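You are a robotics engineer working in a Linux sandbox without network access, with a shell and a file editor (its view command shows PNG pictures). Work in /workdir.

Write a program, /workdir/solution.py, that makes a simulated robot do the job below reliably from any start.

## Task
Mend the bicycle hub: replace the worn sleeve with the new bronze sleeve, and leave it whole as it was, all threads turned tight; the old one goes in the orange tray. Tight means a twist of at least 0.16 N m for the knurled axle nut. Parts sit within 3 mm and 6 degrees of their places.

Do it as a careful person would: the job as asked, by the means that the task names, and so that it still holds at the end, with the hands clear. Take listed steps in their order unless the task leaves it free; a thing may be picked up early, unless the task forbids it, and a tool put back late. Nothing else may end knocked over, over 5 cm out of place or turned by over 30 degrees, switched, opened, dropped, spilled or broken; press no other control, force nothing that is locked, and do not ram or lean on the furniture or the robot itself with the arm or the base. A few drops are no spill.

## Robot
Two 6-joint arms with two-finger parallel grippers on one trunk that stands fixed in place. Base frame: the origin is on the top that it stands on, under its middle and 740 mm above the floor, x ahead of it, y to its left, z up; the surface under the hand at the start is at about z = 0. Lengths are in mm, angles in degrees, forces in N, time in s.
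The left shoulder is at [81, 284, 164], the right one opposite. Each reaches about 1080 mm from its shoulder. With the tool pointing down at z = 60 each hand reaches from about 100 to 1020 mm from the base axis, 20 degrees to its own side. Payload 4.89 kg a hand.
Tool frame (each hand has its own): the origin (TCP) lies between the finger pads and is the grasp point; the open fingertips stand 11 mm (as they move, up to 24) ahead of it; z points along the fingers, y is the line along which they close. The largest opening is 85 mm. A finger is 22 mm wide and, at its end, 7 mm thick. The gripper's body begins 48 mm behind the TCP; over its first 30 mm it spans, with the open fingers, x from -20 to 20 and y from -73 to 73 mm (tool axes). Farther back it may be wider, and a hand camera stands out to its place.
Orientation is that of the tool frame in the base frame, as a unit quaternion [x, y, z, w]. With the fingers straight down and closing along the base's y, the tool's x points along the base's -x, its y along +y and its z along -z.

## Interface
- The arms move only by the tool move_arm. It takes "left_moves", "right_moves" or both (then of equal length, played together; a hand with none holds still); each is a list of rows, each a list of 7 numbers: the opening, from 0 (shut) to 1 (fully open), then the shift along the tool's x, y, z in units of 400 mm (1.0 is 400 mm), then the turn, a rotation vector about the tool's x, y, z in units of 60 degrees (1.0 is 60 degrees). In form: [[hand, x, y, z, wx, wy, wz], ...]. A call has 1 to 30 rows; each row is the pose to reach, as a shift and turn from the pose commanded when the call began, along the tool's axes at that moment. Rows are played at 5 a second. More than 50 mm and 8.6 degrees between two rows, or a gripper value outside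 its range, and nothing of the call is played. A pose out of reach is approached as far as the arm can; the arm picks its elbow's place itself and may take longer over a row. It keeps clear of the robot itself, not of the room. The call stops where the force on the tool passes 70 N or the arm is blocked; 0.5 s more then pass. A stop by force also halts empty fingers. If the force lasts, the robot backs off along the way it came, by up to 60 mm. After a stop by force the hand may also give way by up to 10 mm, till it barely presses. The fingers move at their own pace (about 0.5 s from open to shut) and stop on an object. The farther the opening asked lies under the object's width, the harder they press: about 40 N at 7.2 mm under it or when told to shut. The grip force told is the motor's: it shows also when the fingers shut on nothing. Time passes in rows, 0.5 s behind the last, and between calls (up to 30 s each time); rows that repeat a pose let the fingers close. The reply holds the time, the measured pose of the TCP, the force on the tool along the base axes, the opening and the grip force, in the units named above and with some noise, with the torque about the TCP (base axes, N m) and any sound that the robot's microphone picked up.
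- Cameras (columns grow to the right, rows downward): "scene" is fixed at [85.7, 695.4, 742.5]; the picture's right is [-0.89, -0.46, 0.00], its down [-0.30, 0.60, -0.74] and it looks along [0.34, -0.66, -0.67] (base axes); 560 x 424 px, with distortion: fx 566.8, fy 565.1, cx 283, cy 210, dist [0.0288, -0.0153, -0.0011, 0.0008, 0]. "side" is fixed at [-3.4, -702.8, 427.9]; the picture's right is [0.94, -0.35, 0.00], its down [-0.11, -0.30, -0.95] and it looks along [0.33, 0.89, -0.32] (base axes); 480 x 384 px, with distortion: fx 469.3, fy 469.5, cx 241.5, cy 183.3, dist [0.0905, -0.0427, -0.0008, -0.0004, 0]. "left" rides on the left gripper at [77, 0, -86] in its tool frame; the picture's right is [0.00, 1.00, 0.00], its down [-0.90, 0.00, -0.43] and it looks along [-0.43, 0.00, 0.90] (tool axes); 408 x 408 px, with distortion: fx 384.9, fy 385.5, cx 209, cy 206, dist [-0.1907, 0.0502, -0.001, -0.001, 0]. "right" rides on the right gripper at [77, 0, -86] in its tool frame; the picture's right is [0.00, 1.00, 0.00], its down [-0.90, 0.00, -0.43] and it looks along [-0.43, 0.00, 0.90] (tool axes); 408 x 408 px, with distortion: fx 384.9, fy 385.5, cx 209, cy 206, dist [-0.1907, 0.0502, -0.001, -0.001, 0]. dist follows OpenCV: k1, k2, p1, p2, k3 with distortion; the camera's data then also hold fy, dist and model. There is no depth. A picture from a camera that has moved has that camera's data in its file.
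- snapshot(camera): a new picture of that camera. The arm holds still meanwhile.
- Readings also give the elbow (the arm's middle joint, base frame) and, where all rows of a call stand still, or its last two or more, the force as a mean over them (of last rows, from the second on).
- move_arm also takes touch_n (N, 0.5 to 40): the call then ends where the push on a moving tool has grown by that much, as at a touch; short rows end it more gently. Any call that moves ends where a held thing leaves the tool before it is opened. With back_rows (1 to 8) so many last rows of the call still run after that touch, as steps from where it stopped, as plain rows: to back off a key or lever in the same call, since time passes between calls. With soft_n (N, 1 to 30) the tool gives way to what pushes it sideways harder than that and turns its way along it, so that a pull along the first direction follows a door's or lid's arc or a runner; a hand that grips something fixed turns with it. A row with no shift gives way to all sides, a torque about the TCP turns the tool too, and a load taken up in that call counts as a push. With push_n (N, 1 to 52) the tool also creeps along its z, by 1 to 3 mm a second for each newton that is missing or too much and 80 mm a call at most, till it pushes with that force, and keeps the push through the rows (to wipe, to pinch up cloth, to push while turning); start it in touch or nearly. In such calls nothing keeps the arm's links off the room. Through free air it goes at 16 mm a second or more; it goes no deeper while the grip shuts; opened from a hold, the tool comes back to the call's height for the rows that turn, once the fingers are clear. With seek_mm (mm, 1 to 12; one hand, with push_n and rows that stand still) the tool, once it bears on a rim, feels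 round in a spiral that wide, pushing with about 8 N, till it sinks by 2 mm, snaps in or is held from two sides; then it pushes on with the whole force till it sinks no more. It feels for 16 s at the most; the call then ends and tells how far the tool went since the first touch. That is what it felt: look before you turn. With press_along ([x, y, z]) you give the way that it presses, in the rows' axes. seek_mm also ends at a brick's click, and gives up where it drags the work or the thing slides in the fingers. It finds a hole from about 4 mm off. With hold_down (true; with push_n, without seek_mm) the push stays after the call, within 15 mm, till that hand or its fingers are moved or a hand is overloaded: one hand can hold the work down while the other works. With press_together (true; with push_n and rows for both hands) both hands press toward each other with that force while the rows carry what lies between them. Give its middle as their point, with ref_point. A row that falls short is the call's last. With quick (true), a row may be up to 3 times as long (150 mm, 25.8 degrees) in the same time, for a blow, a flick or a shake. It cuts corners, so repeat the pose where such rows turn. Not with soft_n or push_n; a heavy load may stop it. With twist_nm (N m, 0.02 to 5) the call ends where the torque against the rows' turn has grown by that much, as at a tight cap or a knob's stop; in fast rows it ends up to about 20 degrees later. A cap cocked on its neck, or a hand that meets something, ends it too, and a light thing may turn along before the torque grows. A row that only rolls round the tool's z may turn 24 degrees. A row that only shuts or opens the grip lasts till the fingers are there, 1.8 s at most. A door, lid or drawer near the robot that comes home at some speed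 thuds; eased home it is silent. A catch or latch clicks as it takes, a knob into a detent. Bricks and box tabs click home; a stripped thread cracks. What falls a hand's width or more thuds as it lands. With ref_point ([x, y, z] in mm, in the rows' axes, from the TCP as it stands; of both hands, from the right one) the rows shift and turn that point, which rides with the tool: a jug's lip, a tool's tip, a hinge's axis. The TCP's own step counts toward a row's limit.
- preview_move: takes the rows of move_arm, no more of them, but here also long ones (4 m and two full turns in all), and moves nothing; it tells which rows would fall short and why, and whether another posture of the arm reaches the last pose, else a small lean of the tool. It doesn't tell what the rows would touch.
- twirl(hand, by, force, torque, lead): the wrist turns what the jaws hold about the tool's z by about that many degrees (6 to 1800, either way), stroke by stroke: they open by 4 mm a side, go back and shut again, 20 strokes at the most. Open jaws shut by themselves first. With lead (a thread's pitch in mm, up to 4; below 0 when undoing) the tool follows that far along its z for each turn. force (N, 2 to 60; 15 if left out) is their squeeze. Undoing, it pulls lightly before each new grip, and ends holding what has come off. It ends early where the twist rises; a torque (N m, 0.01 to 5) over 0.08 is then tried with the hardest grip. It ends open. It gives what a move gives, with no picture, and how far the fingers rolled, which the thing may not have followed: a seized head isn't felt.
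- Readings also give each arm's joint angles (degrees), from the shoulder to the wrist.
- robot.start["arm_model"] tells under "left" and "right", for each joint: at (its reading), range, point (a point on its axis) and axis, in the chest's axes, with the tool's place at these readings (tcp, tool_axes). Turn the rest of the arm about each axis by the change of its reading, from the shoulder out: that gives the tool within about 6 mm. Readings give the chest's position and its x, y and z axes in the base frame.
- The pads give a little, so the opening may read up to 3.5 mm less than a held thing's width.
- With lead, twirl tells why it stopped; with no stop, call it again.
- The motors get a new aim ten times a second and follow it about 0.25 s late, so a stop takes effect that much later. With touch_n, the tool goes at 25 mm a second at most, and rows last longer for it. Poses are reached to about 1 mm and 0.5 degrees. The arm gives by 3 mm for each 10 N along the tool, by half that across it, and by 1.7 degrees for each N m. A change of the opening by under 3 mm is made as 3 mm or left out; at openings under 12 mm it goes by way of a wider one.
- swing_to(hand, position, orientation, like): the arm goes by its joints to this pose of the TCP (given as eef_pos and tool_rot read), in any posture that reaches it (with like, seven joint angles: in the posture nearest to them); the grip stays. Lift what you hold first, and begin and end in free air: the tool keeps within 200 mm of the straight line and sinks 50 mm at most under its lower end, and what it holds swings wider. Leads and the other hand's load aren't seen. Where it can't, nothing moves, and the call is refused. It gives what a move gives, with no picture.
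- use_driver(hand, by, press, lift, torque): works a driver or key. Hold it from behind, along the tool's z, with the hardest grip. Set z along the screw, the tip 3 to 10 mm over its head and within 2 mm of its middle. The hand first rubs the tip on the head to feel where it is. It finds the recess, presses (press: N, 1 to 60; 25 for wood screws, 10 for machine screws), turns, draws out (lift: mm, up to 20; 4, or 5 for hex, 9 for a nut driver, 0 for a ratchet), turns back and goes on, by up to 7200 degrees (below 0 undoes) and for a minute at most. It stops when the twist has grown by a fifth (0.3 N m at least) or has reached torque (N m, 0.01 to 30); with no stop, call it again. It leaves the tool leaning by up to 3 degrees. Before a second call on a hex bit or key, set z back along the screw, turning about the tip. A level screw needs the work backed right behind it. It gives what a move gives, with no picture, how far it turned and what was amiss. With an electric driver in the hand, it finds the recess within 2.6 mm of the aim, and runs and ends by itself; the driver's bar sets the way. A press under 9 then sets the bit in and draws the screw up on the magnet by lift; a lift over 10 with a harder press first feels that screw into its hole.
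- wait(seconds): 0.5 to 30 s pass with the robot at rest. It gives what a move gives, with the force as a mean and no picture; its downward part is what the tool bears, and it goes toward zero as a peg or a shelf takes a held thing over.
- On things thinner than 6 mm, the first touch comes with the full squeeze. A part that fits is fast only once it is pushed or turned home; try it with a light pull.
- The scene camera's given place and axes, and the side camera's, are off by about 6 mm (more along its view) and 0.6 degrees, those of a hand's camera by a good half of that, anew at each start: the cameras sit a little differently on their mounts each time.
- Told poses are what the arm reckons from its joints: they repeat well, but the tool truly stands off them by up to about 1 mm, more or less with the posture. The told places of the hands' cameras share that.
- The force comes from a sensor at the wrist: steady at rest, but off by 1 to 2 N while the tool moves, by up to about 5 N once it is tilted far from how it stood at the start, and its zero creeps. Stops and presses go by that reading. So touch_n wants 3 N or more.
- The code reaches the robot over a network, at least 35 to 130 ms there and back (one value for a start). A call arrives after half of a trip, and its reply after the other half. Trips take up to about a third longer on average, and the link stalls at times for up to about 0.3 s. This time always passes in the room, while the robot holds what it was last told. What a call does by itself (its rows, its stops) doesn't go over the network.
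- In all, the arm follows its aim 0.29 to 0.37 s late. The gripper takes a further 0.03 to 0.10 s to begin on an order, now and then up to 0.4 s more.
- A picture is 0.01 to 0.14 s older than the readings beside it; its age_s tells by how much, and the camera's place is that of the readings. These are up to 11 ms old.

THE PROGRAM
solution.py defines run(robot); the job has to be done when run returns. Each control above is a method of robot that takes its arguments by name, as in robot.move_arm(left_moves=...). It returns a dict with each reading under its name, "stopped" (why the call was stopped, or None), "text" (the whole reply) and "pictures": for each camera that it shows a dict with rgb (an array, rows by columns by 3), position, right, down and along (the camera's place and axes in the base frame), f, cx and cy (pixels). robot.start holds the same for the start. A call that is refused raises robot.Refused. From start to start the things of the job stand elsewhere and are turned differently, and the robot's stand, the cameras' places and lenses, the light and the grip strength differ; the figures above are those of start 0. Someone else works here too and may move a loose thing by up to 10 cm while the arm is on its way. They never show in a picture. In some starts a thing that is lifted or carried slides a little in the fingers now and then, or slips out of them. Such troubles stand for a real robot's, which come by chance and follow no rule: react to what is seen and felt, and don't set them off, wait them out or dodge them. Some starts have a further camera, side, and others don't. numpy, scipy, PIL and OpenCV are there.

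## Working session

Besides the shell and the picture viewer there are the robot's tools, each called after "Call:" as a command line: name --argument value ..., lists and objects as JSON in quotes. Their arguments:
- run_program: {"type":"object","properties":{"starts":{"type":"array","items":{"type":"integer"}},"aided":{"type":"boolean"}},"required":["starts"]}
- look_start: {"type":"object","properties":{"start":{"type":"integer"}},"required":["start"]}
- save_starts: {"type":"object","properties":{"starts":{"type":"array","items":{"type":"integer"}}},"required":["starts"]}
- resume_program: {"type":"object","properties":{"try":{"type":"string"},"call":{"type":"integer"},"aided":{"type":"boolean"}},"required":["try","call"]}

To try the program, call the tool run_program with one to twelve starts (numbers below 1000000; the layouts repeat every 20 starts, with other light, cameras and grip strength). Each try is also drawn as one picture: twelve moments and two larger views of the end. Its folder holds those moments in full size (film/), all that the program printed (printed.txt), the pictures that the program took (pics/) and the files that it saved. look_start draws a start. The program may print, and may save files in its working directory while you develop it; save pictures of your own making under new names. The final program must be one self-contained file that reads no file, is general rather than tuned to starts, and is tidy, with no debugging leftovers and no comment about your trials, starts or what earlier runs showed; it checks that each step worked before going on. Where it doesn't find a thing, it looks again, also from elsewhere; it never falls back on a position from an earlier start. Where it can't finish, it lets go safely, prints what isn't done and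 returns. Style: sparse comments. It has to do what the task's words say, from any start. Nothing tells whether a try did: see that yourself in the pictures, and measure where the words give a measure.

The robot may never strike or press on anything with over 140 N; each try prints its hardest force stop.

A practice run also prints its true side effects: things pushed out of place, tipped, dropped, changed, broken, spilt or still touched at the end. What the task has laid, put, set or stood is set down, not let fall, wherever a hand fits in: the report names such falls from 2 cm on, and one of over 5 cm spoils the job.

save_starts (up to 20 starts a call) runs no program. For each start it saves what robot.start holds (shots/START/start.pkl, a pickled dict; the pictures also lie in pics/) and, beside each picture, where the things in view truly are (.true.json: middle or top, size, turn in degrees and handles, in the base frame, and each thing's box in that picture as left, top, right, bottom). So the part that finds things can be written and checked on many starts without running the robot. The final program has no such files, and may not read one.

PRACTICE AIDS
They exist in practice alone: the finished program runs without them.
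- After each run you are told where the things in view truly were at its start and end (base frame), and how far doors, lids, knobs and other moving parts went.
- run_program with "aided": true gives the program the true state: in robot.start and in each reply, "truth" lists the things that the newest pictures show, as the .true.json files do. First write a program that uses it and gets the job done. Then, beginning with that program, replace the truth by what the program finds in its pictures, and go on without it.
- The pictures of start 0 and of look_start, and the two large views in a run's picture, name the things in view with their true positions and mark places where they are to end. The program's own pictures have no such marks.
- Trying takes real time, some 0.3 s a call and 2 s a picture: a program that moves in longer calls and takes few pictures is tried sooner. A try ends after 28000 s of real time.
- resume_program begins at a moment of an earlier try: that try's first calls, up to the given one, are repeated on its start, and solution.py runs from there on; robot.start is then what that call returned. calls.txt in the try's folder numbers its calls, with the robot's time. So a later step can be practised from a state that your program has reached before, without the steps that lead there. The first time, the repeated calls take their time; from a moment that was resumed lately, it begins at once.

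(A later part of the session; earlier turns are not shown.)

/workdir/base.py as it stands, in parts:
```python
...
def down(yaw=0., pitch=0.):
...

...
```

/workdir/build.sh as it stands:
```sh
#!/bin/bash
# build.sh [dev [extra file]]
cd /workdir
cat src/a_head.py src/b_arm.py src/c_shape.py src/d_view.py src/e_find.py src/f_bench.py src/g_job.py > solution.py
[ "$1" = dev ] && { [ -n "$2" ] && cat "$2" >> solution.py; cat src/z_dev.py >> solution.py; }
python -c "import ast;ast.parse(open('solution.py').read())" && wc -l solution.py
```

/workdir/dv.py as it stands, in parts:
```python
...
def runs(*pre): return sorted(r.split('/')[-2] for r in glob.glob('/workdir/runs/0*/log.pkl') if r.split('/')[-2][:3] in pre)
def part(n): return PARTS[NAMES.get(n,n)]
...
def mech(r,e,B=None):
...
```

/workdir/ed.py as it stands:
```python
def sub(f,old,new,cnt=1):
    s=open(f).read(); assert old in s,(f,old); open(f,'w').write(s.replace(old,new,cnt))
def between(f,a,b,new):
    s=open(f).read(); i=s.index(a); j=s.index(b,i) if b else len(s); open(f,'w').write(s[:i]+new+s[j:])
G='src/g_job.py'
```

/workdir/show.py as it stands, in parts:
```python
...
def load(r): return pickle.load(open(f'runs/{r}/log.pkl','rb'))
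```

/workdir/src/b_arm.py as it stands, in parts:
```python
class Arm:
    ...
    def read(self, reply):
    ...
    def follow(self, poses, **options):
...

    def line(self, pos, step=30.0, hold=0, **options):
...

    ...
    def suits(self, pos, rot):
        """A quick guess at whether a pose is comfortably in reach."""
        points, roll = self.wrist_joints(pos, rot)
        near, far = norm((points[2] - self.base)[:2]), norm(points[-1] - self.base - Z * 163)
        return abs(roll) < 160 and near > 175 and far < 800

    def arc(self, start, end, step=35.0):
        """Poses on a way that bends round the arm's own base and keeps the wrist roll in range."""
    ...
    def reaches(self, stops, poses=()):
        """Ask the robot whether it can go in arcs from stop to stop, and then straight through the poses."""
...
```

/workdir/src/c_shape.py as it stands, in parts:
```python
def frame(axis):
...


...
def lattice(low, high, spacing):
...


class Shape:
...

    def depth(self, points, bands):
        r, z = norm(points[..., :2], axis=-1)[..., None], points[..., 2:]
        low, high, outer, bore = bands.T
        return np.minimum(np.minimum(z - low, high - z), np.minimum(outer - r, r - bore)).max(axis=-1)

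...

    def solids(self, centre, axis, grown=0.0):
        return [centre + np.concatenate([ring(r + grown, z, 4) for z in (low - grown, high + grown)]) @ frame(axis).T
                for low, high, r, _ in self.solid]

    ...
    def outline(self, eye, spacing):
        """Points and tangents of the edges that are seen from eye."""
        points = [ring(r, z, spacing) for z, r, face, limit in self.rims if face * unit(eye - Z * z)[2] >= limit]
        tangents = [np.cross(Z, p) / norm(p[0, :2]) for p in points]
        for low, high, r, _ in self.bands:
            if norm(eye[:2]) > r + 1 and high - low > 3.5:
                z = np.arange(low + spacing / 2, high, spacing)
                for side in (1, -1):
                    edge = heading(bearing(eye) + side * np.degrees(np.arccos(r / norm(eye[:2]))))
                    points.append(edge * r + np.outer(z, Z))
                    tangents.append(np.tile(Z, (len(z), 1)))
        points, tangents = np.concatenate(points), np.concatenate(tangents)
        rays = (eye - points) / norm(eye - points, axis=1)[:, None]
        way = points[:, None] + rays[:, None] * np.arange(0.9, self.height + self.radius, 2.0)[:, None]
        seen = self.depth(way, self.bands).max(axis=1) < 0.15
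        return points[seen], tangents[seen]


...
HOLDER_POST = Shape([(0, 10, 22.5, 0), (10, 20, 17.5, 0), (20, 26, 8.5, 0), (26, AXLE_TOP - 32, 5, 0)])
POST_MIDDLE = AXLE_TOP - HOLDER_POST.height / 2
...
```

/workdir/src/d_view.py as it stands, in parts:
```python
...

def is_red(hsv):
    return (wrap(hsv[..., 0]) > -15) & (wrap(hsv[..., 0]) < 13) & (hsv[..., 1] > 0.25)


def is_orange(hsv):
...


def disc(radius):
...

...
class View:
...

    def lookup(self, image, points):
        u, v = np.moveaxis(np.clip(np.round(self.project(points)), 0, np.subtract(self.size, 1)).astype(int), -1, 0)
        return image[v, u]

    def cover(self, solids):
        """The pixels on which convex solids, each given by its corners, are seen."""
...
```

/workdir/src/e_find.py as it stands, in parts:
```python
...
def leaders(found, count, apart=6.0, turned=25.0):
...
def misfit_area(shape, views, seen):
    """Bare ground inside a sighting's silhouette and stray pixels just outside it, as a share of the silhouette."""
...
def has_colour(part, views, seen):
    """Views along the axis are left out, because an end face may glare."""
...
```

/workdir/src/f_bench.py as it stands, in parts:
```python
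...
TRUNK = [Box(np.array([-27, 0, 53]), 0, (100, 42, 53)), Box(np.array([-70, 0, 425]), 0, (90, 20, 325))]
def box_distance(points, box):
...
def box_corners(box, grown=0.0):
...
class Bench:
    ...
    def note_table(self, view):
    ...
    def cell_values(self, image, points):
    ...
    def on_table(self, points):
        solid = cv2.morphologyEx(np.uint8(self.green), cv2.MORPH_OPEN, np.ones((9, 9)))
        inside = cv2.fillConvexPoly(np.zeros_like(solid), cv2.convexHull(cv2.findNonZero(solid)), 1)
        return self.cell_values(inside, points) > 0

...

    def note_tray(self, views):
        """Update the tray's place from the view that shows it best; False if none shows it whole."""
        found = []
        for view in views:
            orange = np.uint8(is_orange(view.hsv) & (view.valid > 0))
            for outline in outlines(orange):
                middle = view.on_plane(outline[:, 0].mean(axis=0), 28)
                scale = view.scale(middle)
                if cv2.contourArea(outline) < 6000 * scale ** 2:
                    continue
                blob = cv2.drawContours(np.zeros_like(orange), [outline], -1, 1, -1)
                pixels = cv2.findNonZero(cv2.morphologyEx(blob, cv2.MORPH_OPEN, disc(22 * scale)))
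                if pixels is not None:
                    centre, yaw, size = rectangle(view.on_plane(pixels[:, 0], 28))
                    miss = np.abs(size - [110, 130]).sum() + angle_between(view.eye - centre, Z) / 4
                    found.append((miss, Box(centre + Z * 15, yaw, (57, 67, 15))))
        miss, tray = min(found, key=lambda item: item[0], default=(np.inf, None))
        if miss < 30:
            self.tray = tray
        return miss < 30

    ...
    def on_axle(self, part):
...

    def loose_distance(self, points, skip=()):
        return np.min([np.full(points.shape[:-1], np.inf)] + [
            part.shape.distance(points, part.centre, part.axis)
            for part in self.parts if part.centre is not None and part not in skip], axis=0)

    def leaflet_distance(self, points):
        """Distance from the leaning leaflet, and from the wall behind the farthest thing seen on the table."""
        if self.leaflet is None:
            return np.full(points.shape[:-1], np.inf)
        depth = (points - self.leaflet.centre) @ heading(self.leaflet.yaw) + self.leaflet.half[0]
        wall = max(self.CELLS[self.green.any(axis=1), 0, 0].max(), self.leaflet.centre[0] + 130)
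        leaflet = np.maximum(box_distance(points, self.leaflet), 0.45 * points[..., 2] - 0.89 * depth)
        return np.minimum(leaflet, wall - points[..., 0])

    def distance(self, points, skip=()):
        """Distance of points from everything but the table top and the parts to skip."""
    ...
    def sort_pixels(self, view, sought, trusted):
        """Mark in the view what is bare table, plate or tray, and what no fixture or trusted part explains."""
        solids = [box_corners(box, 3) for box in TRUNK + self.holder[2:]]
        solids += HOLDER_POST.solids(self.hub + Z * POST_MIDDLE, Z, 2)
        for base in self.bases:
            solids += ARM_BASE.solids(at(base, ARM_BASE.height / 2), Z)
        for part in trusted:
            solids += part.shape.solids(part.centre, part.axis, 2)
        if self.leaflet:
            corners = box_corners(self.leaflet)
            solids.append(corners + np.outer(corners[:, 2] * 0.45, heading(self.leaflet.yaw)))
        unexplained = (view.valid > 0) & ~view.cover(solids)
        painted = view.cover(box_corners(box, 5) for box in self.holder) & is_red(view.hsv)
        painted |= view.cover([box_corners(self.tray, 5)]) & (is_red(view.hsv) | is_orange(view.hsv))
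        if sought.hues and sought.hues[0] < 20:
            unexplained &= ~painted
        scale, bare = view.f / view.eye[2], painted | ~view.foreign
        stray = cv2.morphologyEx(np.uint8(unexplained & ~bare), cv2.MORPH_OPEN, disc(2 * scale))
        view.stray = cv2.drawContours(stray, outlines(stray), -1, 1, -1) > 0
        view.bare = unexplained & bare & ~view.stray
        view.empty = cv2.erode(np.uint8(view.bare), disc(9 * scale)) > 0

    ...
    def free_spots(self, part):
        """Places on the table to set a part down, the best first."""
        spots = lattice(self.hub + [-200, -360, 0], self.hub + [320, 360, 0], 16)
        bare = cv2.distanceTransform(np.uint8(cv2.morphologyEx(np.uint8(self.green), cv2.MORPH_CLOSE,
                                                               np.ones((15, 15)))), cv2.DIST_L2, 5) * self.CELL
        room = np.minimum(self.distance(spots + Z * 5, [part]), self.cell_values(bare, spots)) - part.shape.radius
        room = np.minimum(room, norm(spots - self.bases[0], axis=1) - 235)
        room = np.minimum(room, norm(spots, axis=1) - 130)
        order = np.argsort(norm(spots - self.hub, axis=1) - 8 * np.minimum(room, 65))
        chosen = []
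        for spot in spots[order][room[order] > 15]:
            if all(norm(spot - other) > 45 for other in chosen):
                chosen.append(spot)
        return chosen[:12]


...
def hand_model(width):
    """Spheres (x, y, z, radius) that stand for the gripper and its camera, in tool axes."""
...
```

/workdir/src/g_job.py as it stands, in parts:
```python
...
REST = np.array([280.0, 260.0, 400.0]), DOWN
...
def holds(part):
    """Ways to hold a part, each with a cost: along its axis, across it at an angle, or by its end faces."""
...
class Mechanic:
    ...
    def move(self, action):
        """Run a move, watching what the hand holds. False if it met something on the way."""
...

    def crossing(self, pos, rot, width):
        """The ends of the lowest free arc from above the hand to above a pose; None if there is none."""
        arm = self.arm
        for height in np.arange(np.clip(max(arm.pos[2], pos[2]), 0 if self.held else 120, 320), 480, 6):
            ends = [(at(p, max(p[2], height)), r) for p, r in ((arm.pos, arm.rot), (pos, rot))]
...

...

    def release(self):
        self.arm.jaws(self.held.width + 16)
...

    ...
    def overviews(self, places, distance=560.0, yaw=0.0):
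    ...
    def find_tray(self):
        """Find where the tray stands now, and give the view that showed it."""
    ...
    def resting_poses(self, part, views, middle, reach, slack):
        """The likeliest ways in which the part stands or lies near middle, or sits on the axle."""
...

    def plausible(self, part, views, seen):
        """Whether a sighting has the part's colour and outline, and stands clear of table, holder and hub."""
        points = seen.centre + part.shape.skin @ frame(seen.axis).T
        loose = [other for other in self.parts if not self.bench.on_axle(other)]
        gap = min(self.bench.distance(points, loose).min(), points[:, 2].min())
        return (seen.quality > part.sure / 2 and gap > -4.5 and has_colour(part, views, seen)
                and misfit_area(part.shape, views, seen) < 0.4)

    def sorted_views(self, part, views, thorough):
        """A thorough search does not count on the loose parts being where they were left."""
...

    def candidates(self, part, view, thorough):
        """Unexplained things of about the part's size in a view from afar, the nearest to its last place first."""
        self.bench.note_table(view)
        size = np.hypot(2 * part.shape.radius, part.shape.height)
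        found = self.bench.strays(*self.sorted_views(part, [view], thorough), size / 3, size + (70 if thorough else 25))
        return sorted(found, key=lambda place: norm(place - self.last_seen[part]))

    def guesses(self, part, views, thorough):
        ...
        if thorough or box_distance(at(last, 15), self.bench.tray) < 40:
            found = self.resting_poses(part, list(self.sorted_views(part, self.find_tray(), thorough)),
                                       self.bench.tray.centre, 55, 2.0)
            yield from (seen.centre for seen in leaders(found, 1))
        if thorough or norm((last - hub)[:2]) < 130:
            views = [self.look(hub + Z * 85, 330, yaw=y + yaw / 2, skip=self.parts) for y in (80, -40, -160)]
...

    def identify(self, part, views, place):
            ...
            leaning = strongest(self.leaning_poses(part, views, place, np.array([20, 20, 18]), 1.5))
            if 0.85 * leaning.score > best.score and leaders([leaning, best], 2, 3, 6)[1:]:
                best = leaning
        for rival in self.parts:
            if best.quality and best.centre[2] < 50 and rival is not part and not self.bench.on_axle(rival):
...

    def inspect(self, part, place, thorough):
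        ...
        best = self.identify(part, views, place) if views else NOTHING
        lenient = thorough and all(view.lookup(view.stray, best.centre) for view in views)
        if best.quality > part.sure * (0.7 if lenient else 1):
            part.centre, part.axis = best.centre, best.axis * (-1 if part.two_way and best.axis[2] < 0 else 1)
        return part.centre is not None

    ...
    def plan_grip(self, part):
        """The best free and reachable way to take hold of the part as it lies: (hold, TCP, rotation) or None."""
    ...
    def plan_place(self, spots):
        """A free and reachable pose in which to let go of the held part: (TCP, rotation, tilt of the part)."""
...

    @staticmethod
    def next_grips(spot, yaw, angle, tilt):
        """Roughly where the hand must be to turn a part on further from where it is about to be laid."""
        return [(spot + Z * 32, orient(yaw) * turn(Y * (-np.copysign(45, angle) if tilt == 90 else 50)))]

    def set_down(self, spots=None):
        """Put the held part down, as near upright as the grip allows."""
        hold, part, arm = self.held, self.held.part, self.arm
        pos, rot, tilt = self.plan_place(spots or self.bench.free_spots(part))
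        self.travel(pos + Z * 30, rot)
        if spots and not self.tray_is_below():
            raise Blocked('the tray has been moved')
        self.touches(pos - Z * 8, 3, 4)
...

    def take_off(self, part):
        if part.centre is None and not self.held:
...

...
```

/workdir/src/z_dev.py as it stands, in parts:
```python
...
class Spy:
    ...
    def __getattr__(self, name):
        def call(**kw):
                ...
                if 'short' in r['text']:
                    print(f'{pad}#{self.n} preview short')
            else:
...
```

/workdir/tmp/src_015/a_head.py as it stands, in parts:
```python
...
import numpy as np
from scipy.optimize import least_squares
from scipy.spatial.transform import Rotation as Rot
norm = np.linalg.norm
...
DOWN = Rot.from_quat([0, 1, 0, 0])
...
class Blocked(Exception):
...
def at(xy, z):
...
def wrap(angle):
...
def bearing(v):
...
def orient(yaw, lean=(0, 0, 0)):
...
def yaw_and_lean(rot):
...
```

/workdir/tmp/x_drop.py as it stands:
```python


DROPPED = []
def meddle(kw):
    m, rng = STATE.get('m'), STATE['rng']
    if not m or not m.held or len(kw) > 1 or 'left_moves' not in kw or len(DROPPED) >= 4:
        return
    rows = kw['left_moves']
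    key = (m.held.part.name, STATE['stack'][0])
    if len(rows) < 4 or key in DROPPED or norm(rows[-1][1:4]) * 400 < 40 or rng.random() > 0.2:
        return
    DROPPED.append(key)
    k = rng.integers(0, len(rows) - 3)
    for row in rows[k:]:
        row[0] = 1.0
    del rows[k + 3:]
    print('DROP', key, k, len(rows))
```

View /workdir/tmp/a.png

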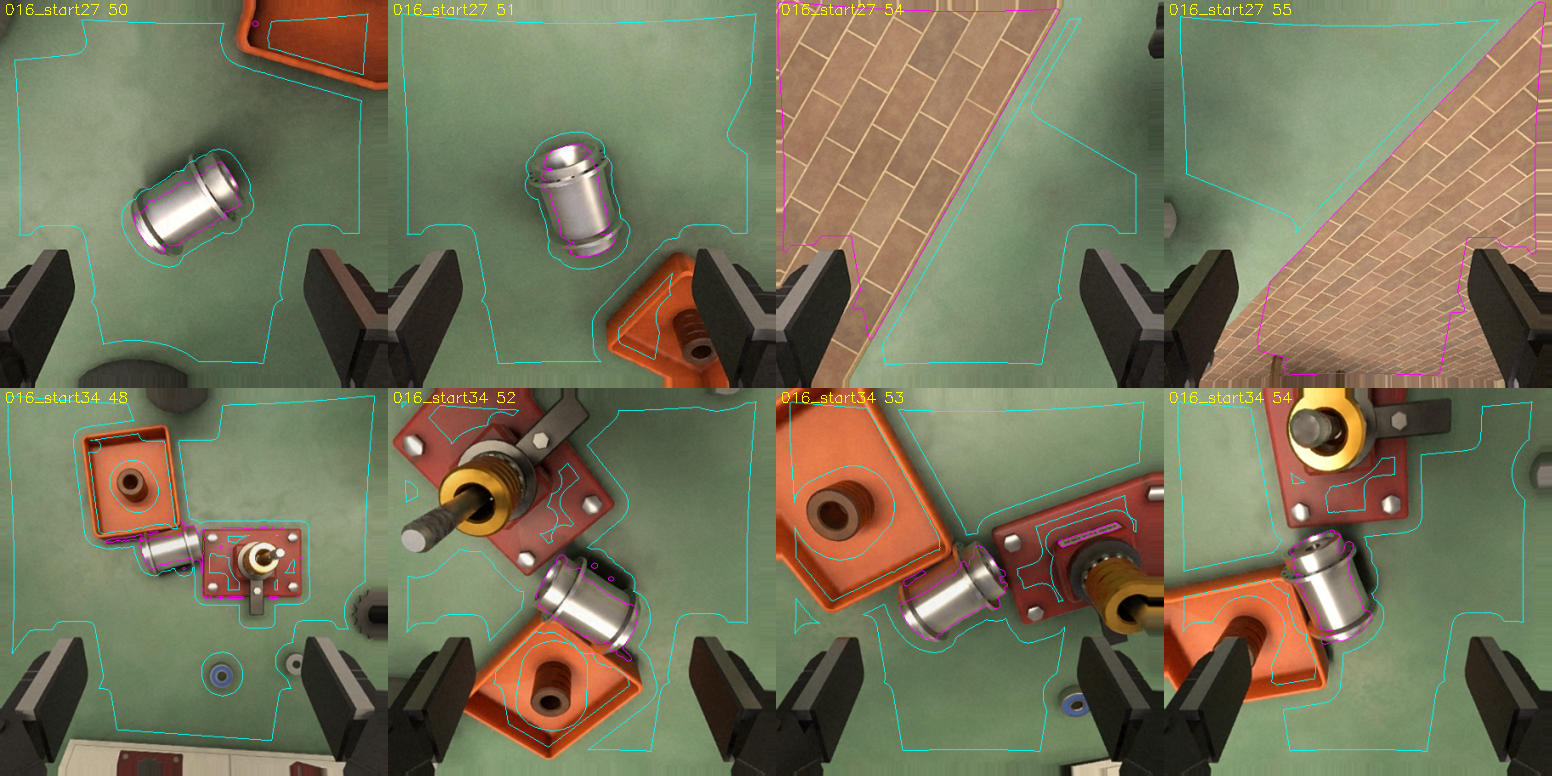

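```bash
cd /workdir && python - <<'E'
exec(open('ed.py').read())
between(G,"    def crossing(self","    def release(self",'''    def route(self, pos, rot, width):
        """Poses from above the hand to above a pose, each as high as the things below it demand."""
        arm = self.arm
        way = [(arm.pos, arm.rot)] + arm.arc((arm.pos, arm.rot), (pos, rot), 20)
        if self.held:
            heights = np.full(len(way), 80 + max(self.held.offset[2] + self.held.part.shape.height / 2, 25))
        else:
            heights = np.maximum([p[2] for p, _ in way], np.clip(max(arm.pos[2], pos[2]), 120, 320))
        while True:
            gaps = self.gaps([(at(p, z), r) for (p, r), z in zip(way, heights)], width, in_transit=True)
            tight = (gaps < 11) & (heights < 360)
            if not tight.any():
                break
            heights = heights + 7 * tight
        heights = maximum_filter1d(heights, 3)
        heights[[0, -1]] = np.maximum(heights[[0, -1]], [arm.pos[2], pos[2]])
        poses = [(at(way[0][0], heights[0]), arm.rot)]
        for (p, r), z in zip(way[1:], heights[1:]):
            count = int(norm(at(p, z) - poses[-1][0]) / 30) + 1
            poses += [(point, r) for point in np.linspace(poses[-1][0], at(p, z), count + 1)[1:]]
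        return poses

    def travel(self, pos, rot, opening=0):
        """Go up as far as the things in between demand, across, and gently down."""
        arm, width = self.arm, max(self.arm.width, opening)
        way = self.route(pos, rot, width)
        if not arm.reaches([], way[::-4][::-1]):
            self.withdraw()
            way = self.route(pos, rot, width)
        if way[0][0][2] > arm.pos[2] + 0.5:
            self.line(way[0][0], 20)
        arm.opening = opening or arm.opening
        self.sweep(lambda: self.route(pos, rot, width)[1:])
        if arm.pos[2] > max(pos[2], 210) + 0.5 and not self.held:
            self.line(at(pos, max(pos[2], 210)), 20)
        if arm.pos[2] > pos[2] + 0.5:
            self.line(pos, 10, touch_n=10)

    def sweep(self, poses):
        if not self.move(lambda: self.arm.follow(poses())):
            raise Blocked('the hand was stopped on its way')

    def withdraw(self):
        arm = self.arm
        self.move(lambda: arm.line(at(arm.pos, max(arm.pos[2], 360)), 20))
        self.sweep(lambda: arm.arc((arm.pos, arm.rot), REST, 30))

''')
sub('src/a_head.py',"from scipy.optimize","from scipy.ndimage import maximum_filter1d\nfrom scipy.optimize")
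sub('src/b_arm.py','''        """A quick guess at whether a pose is comfortably in reach."""
''','''        """A quick guess at whether a pose is comfortably in reach, and not behind the trunk."""
''')
sub('src/b_arm.py',"        return abs(roll) < 160 and near > 175 and far < 800\n","""        behind = any(bearing(out) < -100 and norm(out[:2]) > 300 for out in (pos - self.base, points[0] - self.base))
        return abs(roll) < 160 and near > 175 and far < 800 and not behind
""")
between(G,"    def plausible(","    def sorted_views",'''    def plausible(self, part, views, seen):
        """Whether a sighting has the part's colour and outline, and stands clear of the other things."""
        bench, points = self.bench, seen.centre + part.shape.skin @ frame(seen.axis).T
        loose = [other for other in self.parts if not bench.on_axle(other)]
        return (seen.quality > part.sure / 2 and min(bench.hub_distance(points).min(), points[:, 2].min()) > -4.5
                and bench.distance(points, loose).min() > -18
                and has_colour(part, views, seen) and misfit_area(part.shape, views, seen) < 0.4)

''')
sub(G,"""            if 0.85 * leaning.score > best.score and leaders([leaning, best], 2, 3, 6)[1:]:
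                best = leaning
""","""            if 0.85 * leaning.score > best.score:
                same = len(leaders([leaning, best], 2, 4, 6)) == 1
                best = best._replace(score=leaning.score, quality=leaning.quality) if same else leaning
""")
sub(G,"""            found = self.resting_poses(part, list(self.sorted_views(part, self.find_tray(), thorough)),
                                       self.bench.tray.centre, 55, 2.0)
            yield from (seen.centre for seen in leaders(found, 1))
""","""            for view in self.sorted_views(part, self.overviews([self.bench.tray.centre], 380, yaw), thorough):
                found = self.resting_poses(part, [view], self.bench.tray.centre, 55, 2.0)
                yield from (seen.centre for seen in leaders(found, 1))
""")
sub(G,"""        self.bench.note_table(view)
        size""","""        self.bench.note_table(view)
        self.bench.note_tray([view], 18)
        size""")
F='src/f_bench.py'
sub(F,"    def note_tray(self, views):","    def note_tray(self, views, tolerance=30):")
sub(F,"""        if miss < 30:
            self.tray = tray
        return miss < 30""","""        if miss < tolerance:
            self.tray = tray
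        return miss < tolerance""")
sub(F,"""    def leaflet_distance(self""","""    def hub_distance(self, points, skip=()):
        \"\"\"Distance from the holder and from what sits on it.\"\"\"
        skip = [part for part in self.parts if part in skip or not self.on_axle(part)]
        gaps = [box_distance(points, box) for box in self.holder] + [self.loose_distance(points, skip)]
        return np.min(gaps + [HOLDER_POST.distance(points, self.hub + Z * POST_MIDDLE, Z)], axis=0)

    def leaflet_distance(self""".replace("points, skip=()):","points):").replace("part in skip or ",""))
sub(F,"""        painted = view.cover(box_corners(box, 5) for box in self.holder) & is_red(view.hsv)
        painted |= view.cover([box_corners(self.tray, 5)]) & (is_red(view.hsv) | is_orange(view.hsv))
""","""        painted = view.cover(box_corners(box, 6) for box in self.holder + [self.tray]) & is_red(view.hsv, 30)
""")
sub('src/d_view.py',"""def is_red(hsv):
    return (wrap(hsv[..., 0]) > -15) & (wrap(hsv[..., 0]) < 13)""","""def is_red(hsv, limit=13):
    return (wrap(hsv[..., 0]) > -15) & (wrap(hsv[..., 0]) < limit)""")
sub(F,"        return self.cell_values(inside, points) > 0","        return self.cell_values(cv2.erode(inside, disc(12 / self.CELL)), points) > 0")
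sub('src/z_dev.py',"print(f'{pad}#{self.n} preview short')","print(f'{pad}#{self.n} preview short', len(kw['left_moves']), ' '.join(l for l in r['text'].splitlines() if 'short' in l)[:260])")
E
export OMP_NUM_THREADS=1 OPENBLAS_NUM_THREADS=1
(timeout 500 python tmp/bench_inspect.py 016_start27 016_start34 016_start22 016_start33 > tmp/o0.txt 2>&1 &
timeout 500 python tmp/bench_inspect.py 016_start29 016_start30 016_start31 016_start20 > tmp/o1.txt 2>&1; wait); cat tmp/o0.txt tmp/o1.txt | sed 's/_start/_/; s/  \+/ /g' | grep -v "false.*q0.00\|bronze sleeve TRUE t0" | paste - - | cut -c1-200; grep -B14 "! [a-z_]* Blocked('there is no free" runs/016_start29/log.txt | grep -v "^ *!" | head -14 | sed 's/  \+/ /g' | cut -c1-170
```

```text
 016_27 33 bronze sleeve TRUE t90 q0.80 m0.06 t90 e0.5 5s	 016_27 37 bronze sleeve TRUE t180 q0.83 m0.01 t0 e0.5 5s
 016_27 46 hub shell TRUE t180 q0.60 m0.03 t180 e0.3 6s	 016_27 50 hub shell TRUE t90 q0.39 m0.28 t90 e0.8 17s
 016_34 19 hub shell TRUE t0 q0.55 m0.03 t0 e0.8 5s	 016_34 26 worn sleeve TRUE t3 q0.72 m0.01 t0 e1.1 9s
 016_34 36 bronze sleeve TRUE t90 q0.85 m0.03 t90 e1.3 6s	 016_34 52 hub shell TRUE t90 q0.46 m0.31 t90 e0.4 19s
 016_34 56 hub shell false [233. 95. 15.] q0.23 m0.22 t0 17s	!! 016_34 100 hub shell false [213. -34. 15.] q0.63 m0.32 t90 5s
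 016_22 27 hub shell TRUE t22 q0.49 m0.05 t22 e0.7 23s	 016_22 54 axle nut TRUE t0 q0.93 m0.04 t0 e1.2 2s
 016_33 19 hub shell TRUE t0 q0.52 m0.02 t0 e1.6 5s	 016_33 29 worn sleeve TRUE t90 q0.80 m0.05 t90 e1.1 7s
 016_33 34 worn sleeve TRUE t180 q0.78 m0.04 t0 e1.4 6s	 016_33 53 bronze sleeve TRUE t90 q0.82 m0.03 t90 e1.8 6s
 016_29 16 axle nut TRUE t0 q0.85 m0.15 t0 e0.8 2s	 016_29 21 sprocket TRUE t0 q0.29 m0.15 t0 e0.9 8s
 016_29 31 bearing TRUE t0 q0.77 m0.00 t0 e1.2 2s	 016_29 40 worn sleeve TRUE t1 q0.65 m0.00 t0 e0.9 7s
 016_29 61 hub shell false [184. 95. 15.] q0.17 m0.06 t0 16s	 016_30 17 axle nut TRUE t0 q0.89 m0.00 t0 e0.8 1s
 016_30 29 bearing TRUE t0 q0.77 m0.00 t0 e0.5 1s	 016_30 47 hub shell TRUE t90 q0.53 m0.27 t90 e0.9 15s
 016_30 51 hub shell TRUE t0 q0.86 m0.02 t0 e1.0 5s	!! 016_31 22 bearing false [252. 69. 15.] q0.94 m0.15 t0 3s
 016_31 26 bearing TRUE t180 q0.93 m0.14 t0 e0.8 2s	!! 016_31 44 hub shell false [331. 52. 15.] q0.82 m0.02 t0 5s
 016_31 63 axle nut TRUE t180 q0.71 m0.17 t180 e1.1 2s	 016_31 67 axle nut TRUE t90 q0.54 m0.36 t90 e1.4 4s
 016_31 72 axle nut false [ 11. 332. 15.] q0.31 m0.26 t152 4s	 016_31 88 axle nut TRUE t0 q0.88 m0.17 t0 e1.0 2s
 016_20 14 axle nut TRUE t0 q0.84 m0.18 t0 e0.7 2s	 016_20 21 sprocket TRUE t0 q0.30 m0.15 t0 e0.1 10s
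 > gauge []
 #143 PIC 19
 truth sprocket [200.0, 97.0, 129.0] tilt 0 [119.0, 139.0]
 S(175 q0.48 [197.9 97. 132.3] [0.0, -0.0, 1.0])
 < gauge = None cpu 0.2 H(sprocket w29.3 off[ 0.1 0. 23.8] ax[-0.0, -0.0, -1.0] a0)
 < pick = None cpu 0.8 
 < fetch = None cpu 0.8 
 > set_down []
 > plan_place [[[ 31.7 -199.3 0. ], [457.2 360.7 0. ], [ 79. 152.7 0. ], [ 16. -247.3 0. ], [504.5 360.7 0. ], [283.9 -71.3 0. ]]]
 < plan_place = [[ 31.8 -199.3 33.8], R(0 [ 0. -0. 0.]), 0] cpu 0.1 
 > withdraw []
 #145 t208 l n9 p[201.2 97.7 330.9] R(0 [ 0. 0. -0.]) q6 44 w29.3 F[ 0.4 0.4 -2. ] T-0.01 
 #146 t210 l n8 p[281.4 260.6 400.4] R(0 [ 0. 0. -0.]) q6 7 w29.3 F[ 0.3 -0.4 -1.5] T-0.01 
 < withdraw = None cpu 0.0 
```

```bash
cd /workdir && python - <<'E'
exec(open('ed.py').read())
sub(G,"""        lenient = thorough and all(view.lookup(view.stray, best.centre) for view in views)
        if best.quality > part.sure * (0.7 if lenient else 1):
""","""        unexplained = all(view.lookup(view.stray, best.centre) for view in views)
        if best.quality > part.sure * (0.75 if unexplained else 1):
""")
sub(G,"misfit_area(part.shape, views, seen) < 0.4","misfit_area(part.shape, views, seen) < 0.5")
F='src/f_bench.py'
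sub(F,"spots = lattice(self.hub + [-200, -360, 0], self.hub + [320, 360, 0], 16)","spots = lattice((90, self.hub[1] - 360, 0), self.hub + [320, 360, 0], 16)")
sub(F,"        room = np.minimum(room, norm(spots, axis=1) - 130)\n","        room = np.minimum(room, box_distance(spots, TRUNK[0]) - 70)\n")
sub(F,"- 8 * np.minimum(room, 65))","- 7 * np.minimum(room, 50))")
E
cat > tmp/spots.py <<'E'
exec(open('dv.py').read())
for r in runs('016'):
    L=load(r); e=[e for e in L if 'take_off' in e['tag']][0]; m=mech(r,e); del L; b=m.bench; line=r[4:]+f' hub{np.round(b.hub[:2])}'
    for p in m.parts[:4]:
        m.held=holds(p)[0][1]; c=p.centre; p.centre=None
        sp=b.free_spots(p); pos,rot,tilt=m.plan_place(sp)
        m.arm.pos,m.arm.rot=at(b.hub,c[2]+p.above),DOWN; t0=time.time()
        w=m.route(pos+Z*30,rot,p.width); dt=time.time()-t0
        line+=f' | {np.round(pos[:2])} d{norm((pos-b.hub)[:2]):.0f} g{m.gaps([(pos,rot)],p.width+16)[0]:.0f} y{yaw_and_lean(rot)[0]:.0f} t{tilt} n{len(sp)}'
        p.centre=at(pos,p.shape.height/2)
    m.held=None
    print(line.replace('  ',' '),'OK' if m.plan_grip(m.parts[-1])[0].angle==0 else 'NO',flush=True)
print(dt,[np.round(p-at(b.hub,0)).tolist() for p,_ in w])
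E
OMP_NUM_THREADS=1 python tmp/spots.py | sed 's/  \+/ /g; s/\. / /g; s/\.\]/]/g; s/\.0//g'
```

```text
start20 hub[249 147] | [138 139] d112 g17 y-30 t0 n12 | [298 -5] d160 g36 y0 t0 n12 | [346 379] d251 g14 y-30 t0 n12 | [282 267] d124 g30 y0 t0 n12 OK
start21 hub[250 147] | [245 11] d136 g33 y-30 t0 n12 | [369 251] d158 g32 y0 t0 n12 | [136 139] d114 g17 y0 t0 n12 | [369 43] d158 g36 y0 t0 n12 OK
start22 hub[300 47] | [418 87] d124 g32 y-120 t0 n12 | [168 119] d151 g48 y0 t0 n12 | [293 183] d136 g34 y0 t0 n12 | [199 -73] d157 g62 y0 t0 n12 OK
start24 hub[250 147] | [362 91] d125 g30 y-75 t0 n12 | [394 187] d150 g34 y-15 t0 n12 | [314 283] d150 g14 y0 t0 n12 | [410 299] d221 g54 y0 t0 n12 OK
start26 hub[250 147] | [138 139] d112 g17 y-30 t0 n12 | [218 11] d140 g35 y0 t0 n12 | [330 267] d144 g32 y0 t0 n12 | [ 170 -117] d276 g45 y0 t0 n12 OK
start27 hub[200 147] | [313 203] d126 g31 y75 t0 n12 | [361 107] d166 g33 y0 t0 n12 | [313 283] d177 g12 y0 t0 n12 | [392 235] d212 g54 y0 t0 n12 NO
start28 hub[250 97] | [369 57] d125 g28 y120 t0 n12 | [245 -55] d152 g38 y0 t0 n12 | [353 201] d147 g45 y0 t0 n12 | [136 137] d120 g30 y0 t0 n12 NO
start29 hub[200 97] | [281 -71] d187 g30 y-60 t0 n12 | [329 329] d265 g9 y0 t0 n12 | [281 -7] d132 g16 y45 t0 n12 | [ 90 153] d124 g30 y0 t0 n12 OK
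start30 hub[301 47] | [418 7] d124 g32 y120 t0 n12 | [433 103] d144 g35 y-15 t0 n12 | [184 87] d124 g30 y0 t0 n12 | [ 293 -105] d152 g53 y0 t0 n12 OK
start31 hub[250 146] | [362 90] d125 g30 y-75 t0 n12 | [394 186] d150 g34 y-15 t0 n12 | [138 138] d112 g18 y0 t0 n12 | [282 -6] d155 g53 y0 t0 n12 OK
start33 hub[151 48] | [265 -8] d127 g31 y-75 t0 n12 | [233 184] d159 g18 y0 t0 n12 | [233 -88] d159 g35 y30 t0 n12 | [344 40] d193 g52 y0 t0 n12 OK
start34 hub[250 97] | [362 153] d125 g30 y75 t0 n12 | [394 57] d150 g29 y15 t0 n12 | [282 233] d140 g16 y0 t0 n12 | [138 137] d119 g30 y0 t0 n12 OK
0.24151873588562012 [[0, 0, 244], [-18, 3, 244], [-35, 8, 244], [-51, 13, 244], [-68, 18, 244], [-73, 20, 216], [-78, 23, 188], [-83, 25, 160], [-98, 32, 160], [-112, 40, 160]]
```

```bash
cd /workdir && for r in 27 28; do grep -m3 "< plan_grip = .H(bronze" runs/016_start$r/log.txt | cut -c1-150; done; cat > tmp/spots2.py <<'E'
exec(open('dv.py').read())
for r in ('016_start27','016_start28'):
    L=load(r); e=[e for e in L if 'take_off' in e['tag']][0]; m=mech(r,e); del L; b=m.bench
    for p in m.parts[:4]:
        m.held=holds(p)[0][1]; p.centre=None
        pos,rot,tilt=m.plan_place(b.free_spots(p)); p.centre=at(pos,p.shape.height/2)
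    m.held=None; p=m.parts[-1]; hold=holds(p)[0][1]
    print(p.centre,p.axis,m.plan_grip(p)[0][1:])
    pos=p.centre+Z*p.above
    for y in range(-180,180,30):
        rot=orient(y); print(y,m.arm.suits(pos,rot),np.round(m.gaps([(pos+Z*u,rot) for u in (0,25,45,85,135)],49,[p])),end='; ')
    print()
E
OMP_NUM_THREADS=1 python tmp/spots2.py | sed 's/  \+/ /g'
```

```text
    < plan_grip = [H(bronze sleeve w33.0 off[ 0.  0. 11.] ax[-0.259, 0.0, -0.966] a-15), [116.9 152.5  28.6], R(15 [  4. -14.   0.])] cpu 1.0 
    < plan_grip = [H(bronze sleeve w33.0 off[ 0.   0.  31.5] ax[-0.0, -0.0, -1.0] a0), [ 96.4 139.7  49.5], R(0 [ 0. -0.  0.])] cpu 0.6 
    < plan_grip = [H(bronze sleeve w33.0 off[ 0.  0. 18.] ax[0.906, 0.0, -0.423] a65), [112.2 123.7  32.3], R(-30 [  1. -29.   0.])] cpu 1.4 
[119.7 153.2 18. ] [0. 0. 1.] (33, array([ 0., 0., 11.]), array([-0.3, 0. , -1. ]), np.int64(-15))
-180 True [-25. -2. 18. 42. 59.]; -150 True [-0. 16. 18. 39. 44.]; -120 True [-0. 8. 10. 19. 37.]; -90 True [-2. 1. 1. 17. 36.]; -60 True [-0. 13. 17. 22. 40.]; -30 True [-0. 17. 26. 42. 47.]; 0 True [-0. 9. 26. 42. 59.]; 30 True [-0. 22. 26. 39. 44.]; 60 True [-0. 8. 10. 19. 37.]; 90 True [-2. 1. 1. 17. 36.]; 120 False [-0. 13. 17. 22. 40.]; 150 False [-0. 4. 18. 42. 47.]; 
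[216.7 205.5 18. ] [0. 0. 1.] (33, array([ 0., 0., 11.]), array([ 0.3, 0. , -1. ]), np.int64(15))
-180 True [-0. 24. 35. 35. 56.]; -150 True [-0. 24. 34. 34. 56.]; -120 True [-0. 24. 44. 53. 60.]; -90 True [-0. 24. 39. 52. 81.]; -60 True [-0. 24. 35. 51. 76.]; -30 True [-0. 24. 35. 51. 63.]; 0 True [-0. 24. 35. 35. 56.]; 30 True [-0. 24. 34. 34. 56.]; 60 True [-0. 24. 44. 53. 60.]; 90 True [-0. 10. 18. 52. 81.]; 120 True [-0. 5. 18. 51. 83.]; 150 False [-0. 24. 35. 51. 63.]; 
```

```bash
cd /workdir && cat >> tmp/spots2.py <<'E'
    sp=hand_model(49); rot=orient(0); P=pos+rot.apply(sp[:,:3]); d=b.distance(P,[p])-sp[:,3]; k=d.argmin(); print(sp[k],P[k],d[k],[ (q.name,q.centre) for q in m.parts],sep='\n')
E
OMP_NUM_THREADS=1 python tmp/spots2.py | sed 's/  \+/ /g' | grep -v "^-180"
```

```text
[119.7 153.2 18. ] [0. 0. 1.] (33, array([ 0., 0., 11.]), array([-0.3, 0. , -1. ]), np.int64(-15))
[ -42. 0. -105. 24.]
[161.7 153.2 154.5]
9.417247521420322
[('axle nut', array([312.8, 203.3, 7.5])), ('sprocket', array([360.5, 107.3, 10. ])), ('bearing', array([312.8, 283.3, 6. ])), ('hub shell', array([392.3, 235.3, 34. ])), ('worn sleeve', array([199.6, 147.3, 72. ])), ('bronze sleeve', array([119.7, 153.2, 18. ]))]
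[216.7 205.5 18. ] [0. 0. 1.] (33, array([ 0., 0., 11.]), array([ 0.3, 0. , -1. ]), np.int64(15))
[ 0. -39.5 14.9 0. ]
[216.7 166. 34.6]
20.953354431711944
[('axle nut', array([368.7, 57.3, 7.5])), ('sprocket', array([244.8, -54.7, 10. ])), ('bearing', array([353.2, 201.3, 6. ])), ('hub shell', array([136.5, 137.3, 34. ])), ('worn sleeve', array([250. , 97.3, 72. ])), ('bronze sleeve', array([216.7, 205.5, 18. ]))]
```

```bash
cd /workdir && python - <<'E'
exec(open('ed.py').read())
C='src/c_shape.py'
between(C,"    def depth(self","    def solids(",'''    @staticmethod
    def gap(points, bands):
        """Distance from the bands, below 0 inside them."""
        r, z = norm(points[..., :2], axis=-1)[..., None], points[..., 2:]
        low, high, outer, bore = bands.T
        up, out = np.maximum(low - z, z - high), np.maximum(r - outer, bore - r)
        return np.where((up > 0) & (out > 0), np.sqrt(up * up + out * out), np.maximum(up, out)).min(axis=-1)

    def distance(self, points, centre, axis):
        return self.gap((points - centre) @ frame(axis), self.solid)

''')
sub(C,"seen = self.depth(way, self.bands).max(axis=1) < 0.15","seen = self.gap(way, self.bands).min(axis=1) > -0.15")
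E
OMP_NUM_THREADS=1 python tmp/spots.py | sed 's/  \+/ /g; s/\. / /g; s/\.\]/]/g; s/\.0//g' | sed -n 6,8p; ./build.sh dev tmp/x_drop.py
```

```text
start27 hub[200 147] | [313 203] d126 g31 y75 t0 n12 | [361 107] d166 g37 y0 t0 n12 | [313 283] d177 g23 y0 t0 n12 | [392 235] d212 g72 y0 t0 n12 OK
start28 hub[250 97] | [369 57] d125 g28 y120 t0 n12 | [245 -55] d152 g38 y0 t0 n12 | [353 201] d147 g45 y0 t0 n12 | [136 137] d120 g58 y0 t0 n12 OK
start29 hub[200 97] | [249 217] d130 g12 y0 t0 n12 | [ 90 153] d124 g7 y0 t0 n12 | [281 -71] d187 g30 y-60 t0 n12 | [329 313] d251 g31 y-75 t0 n12 OK
1728 solution.py
```

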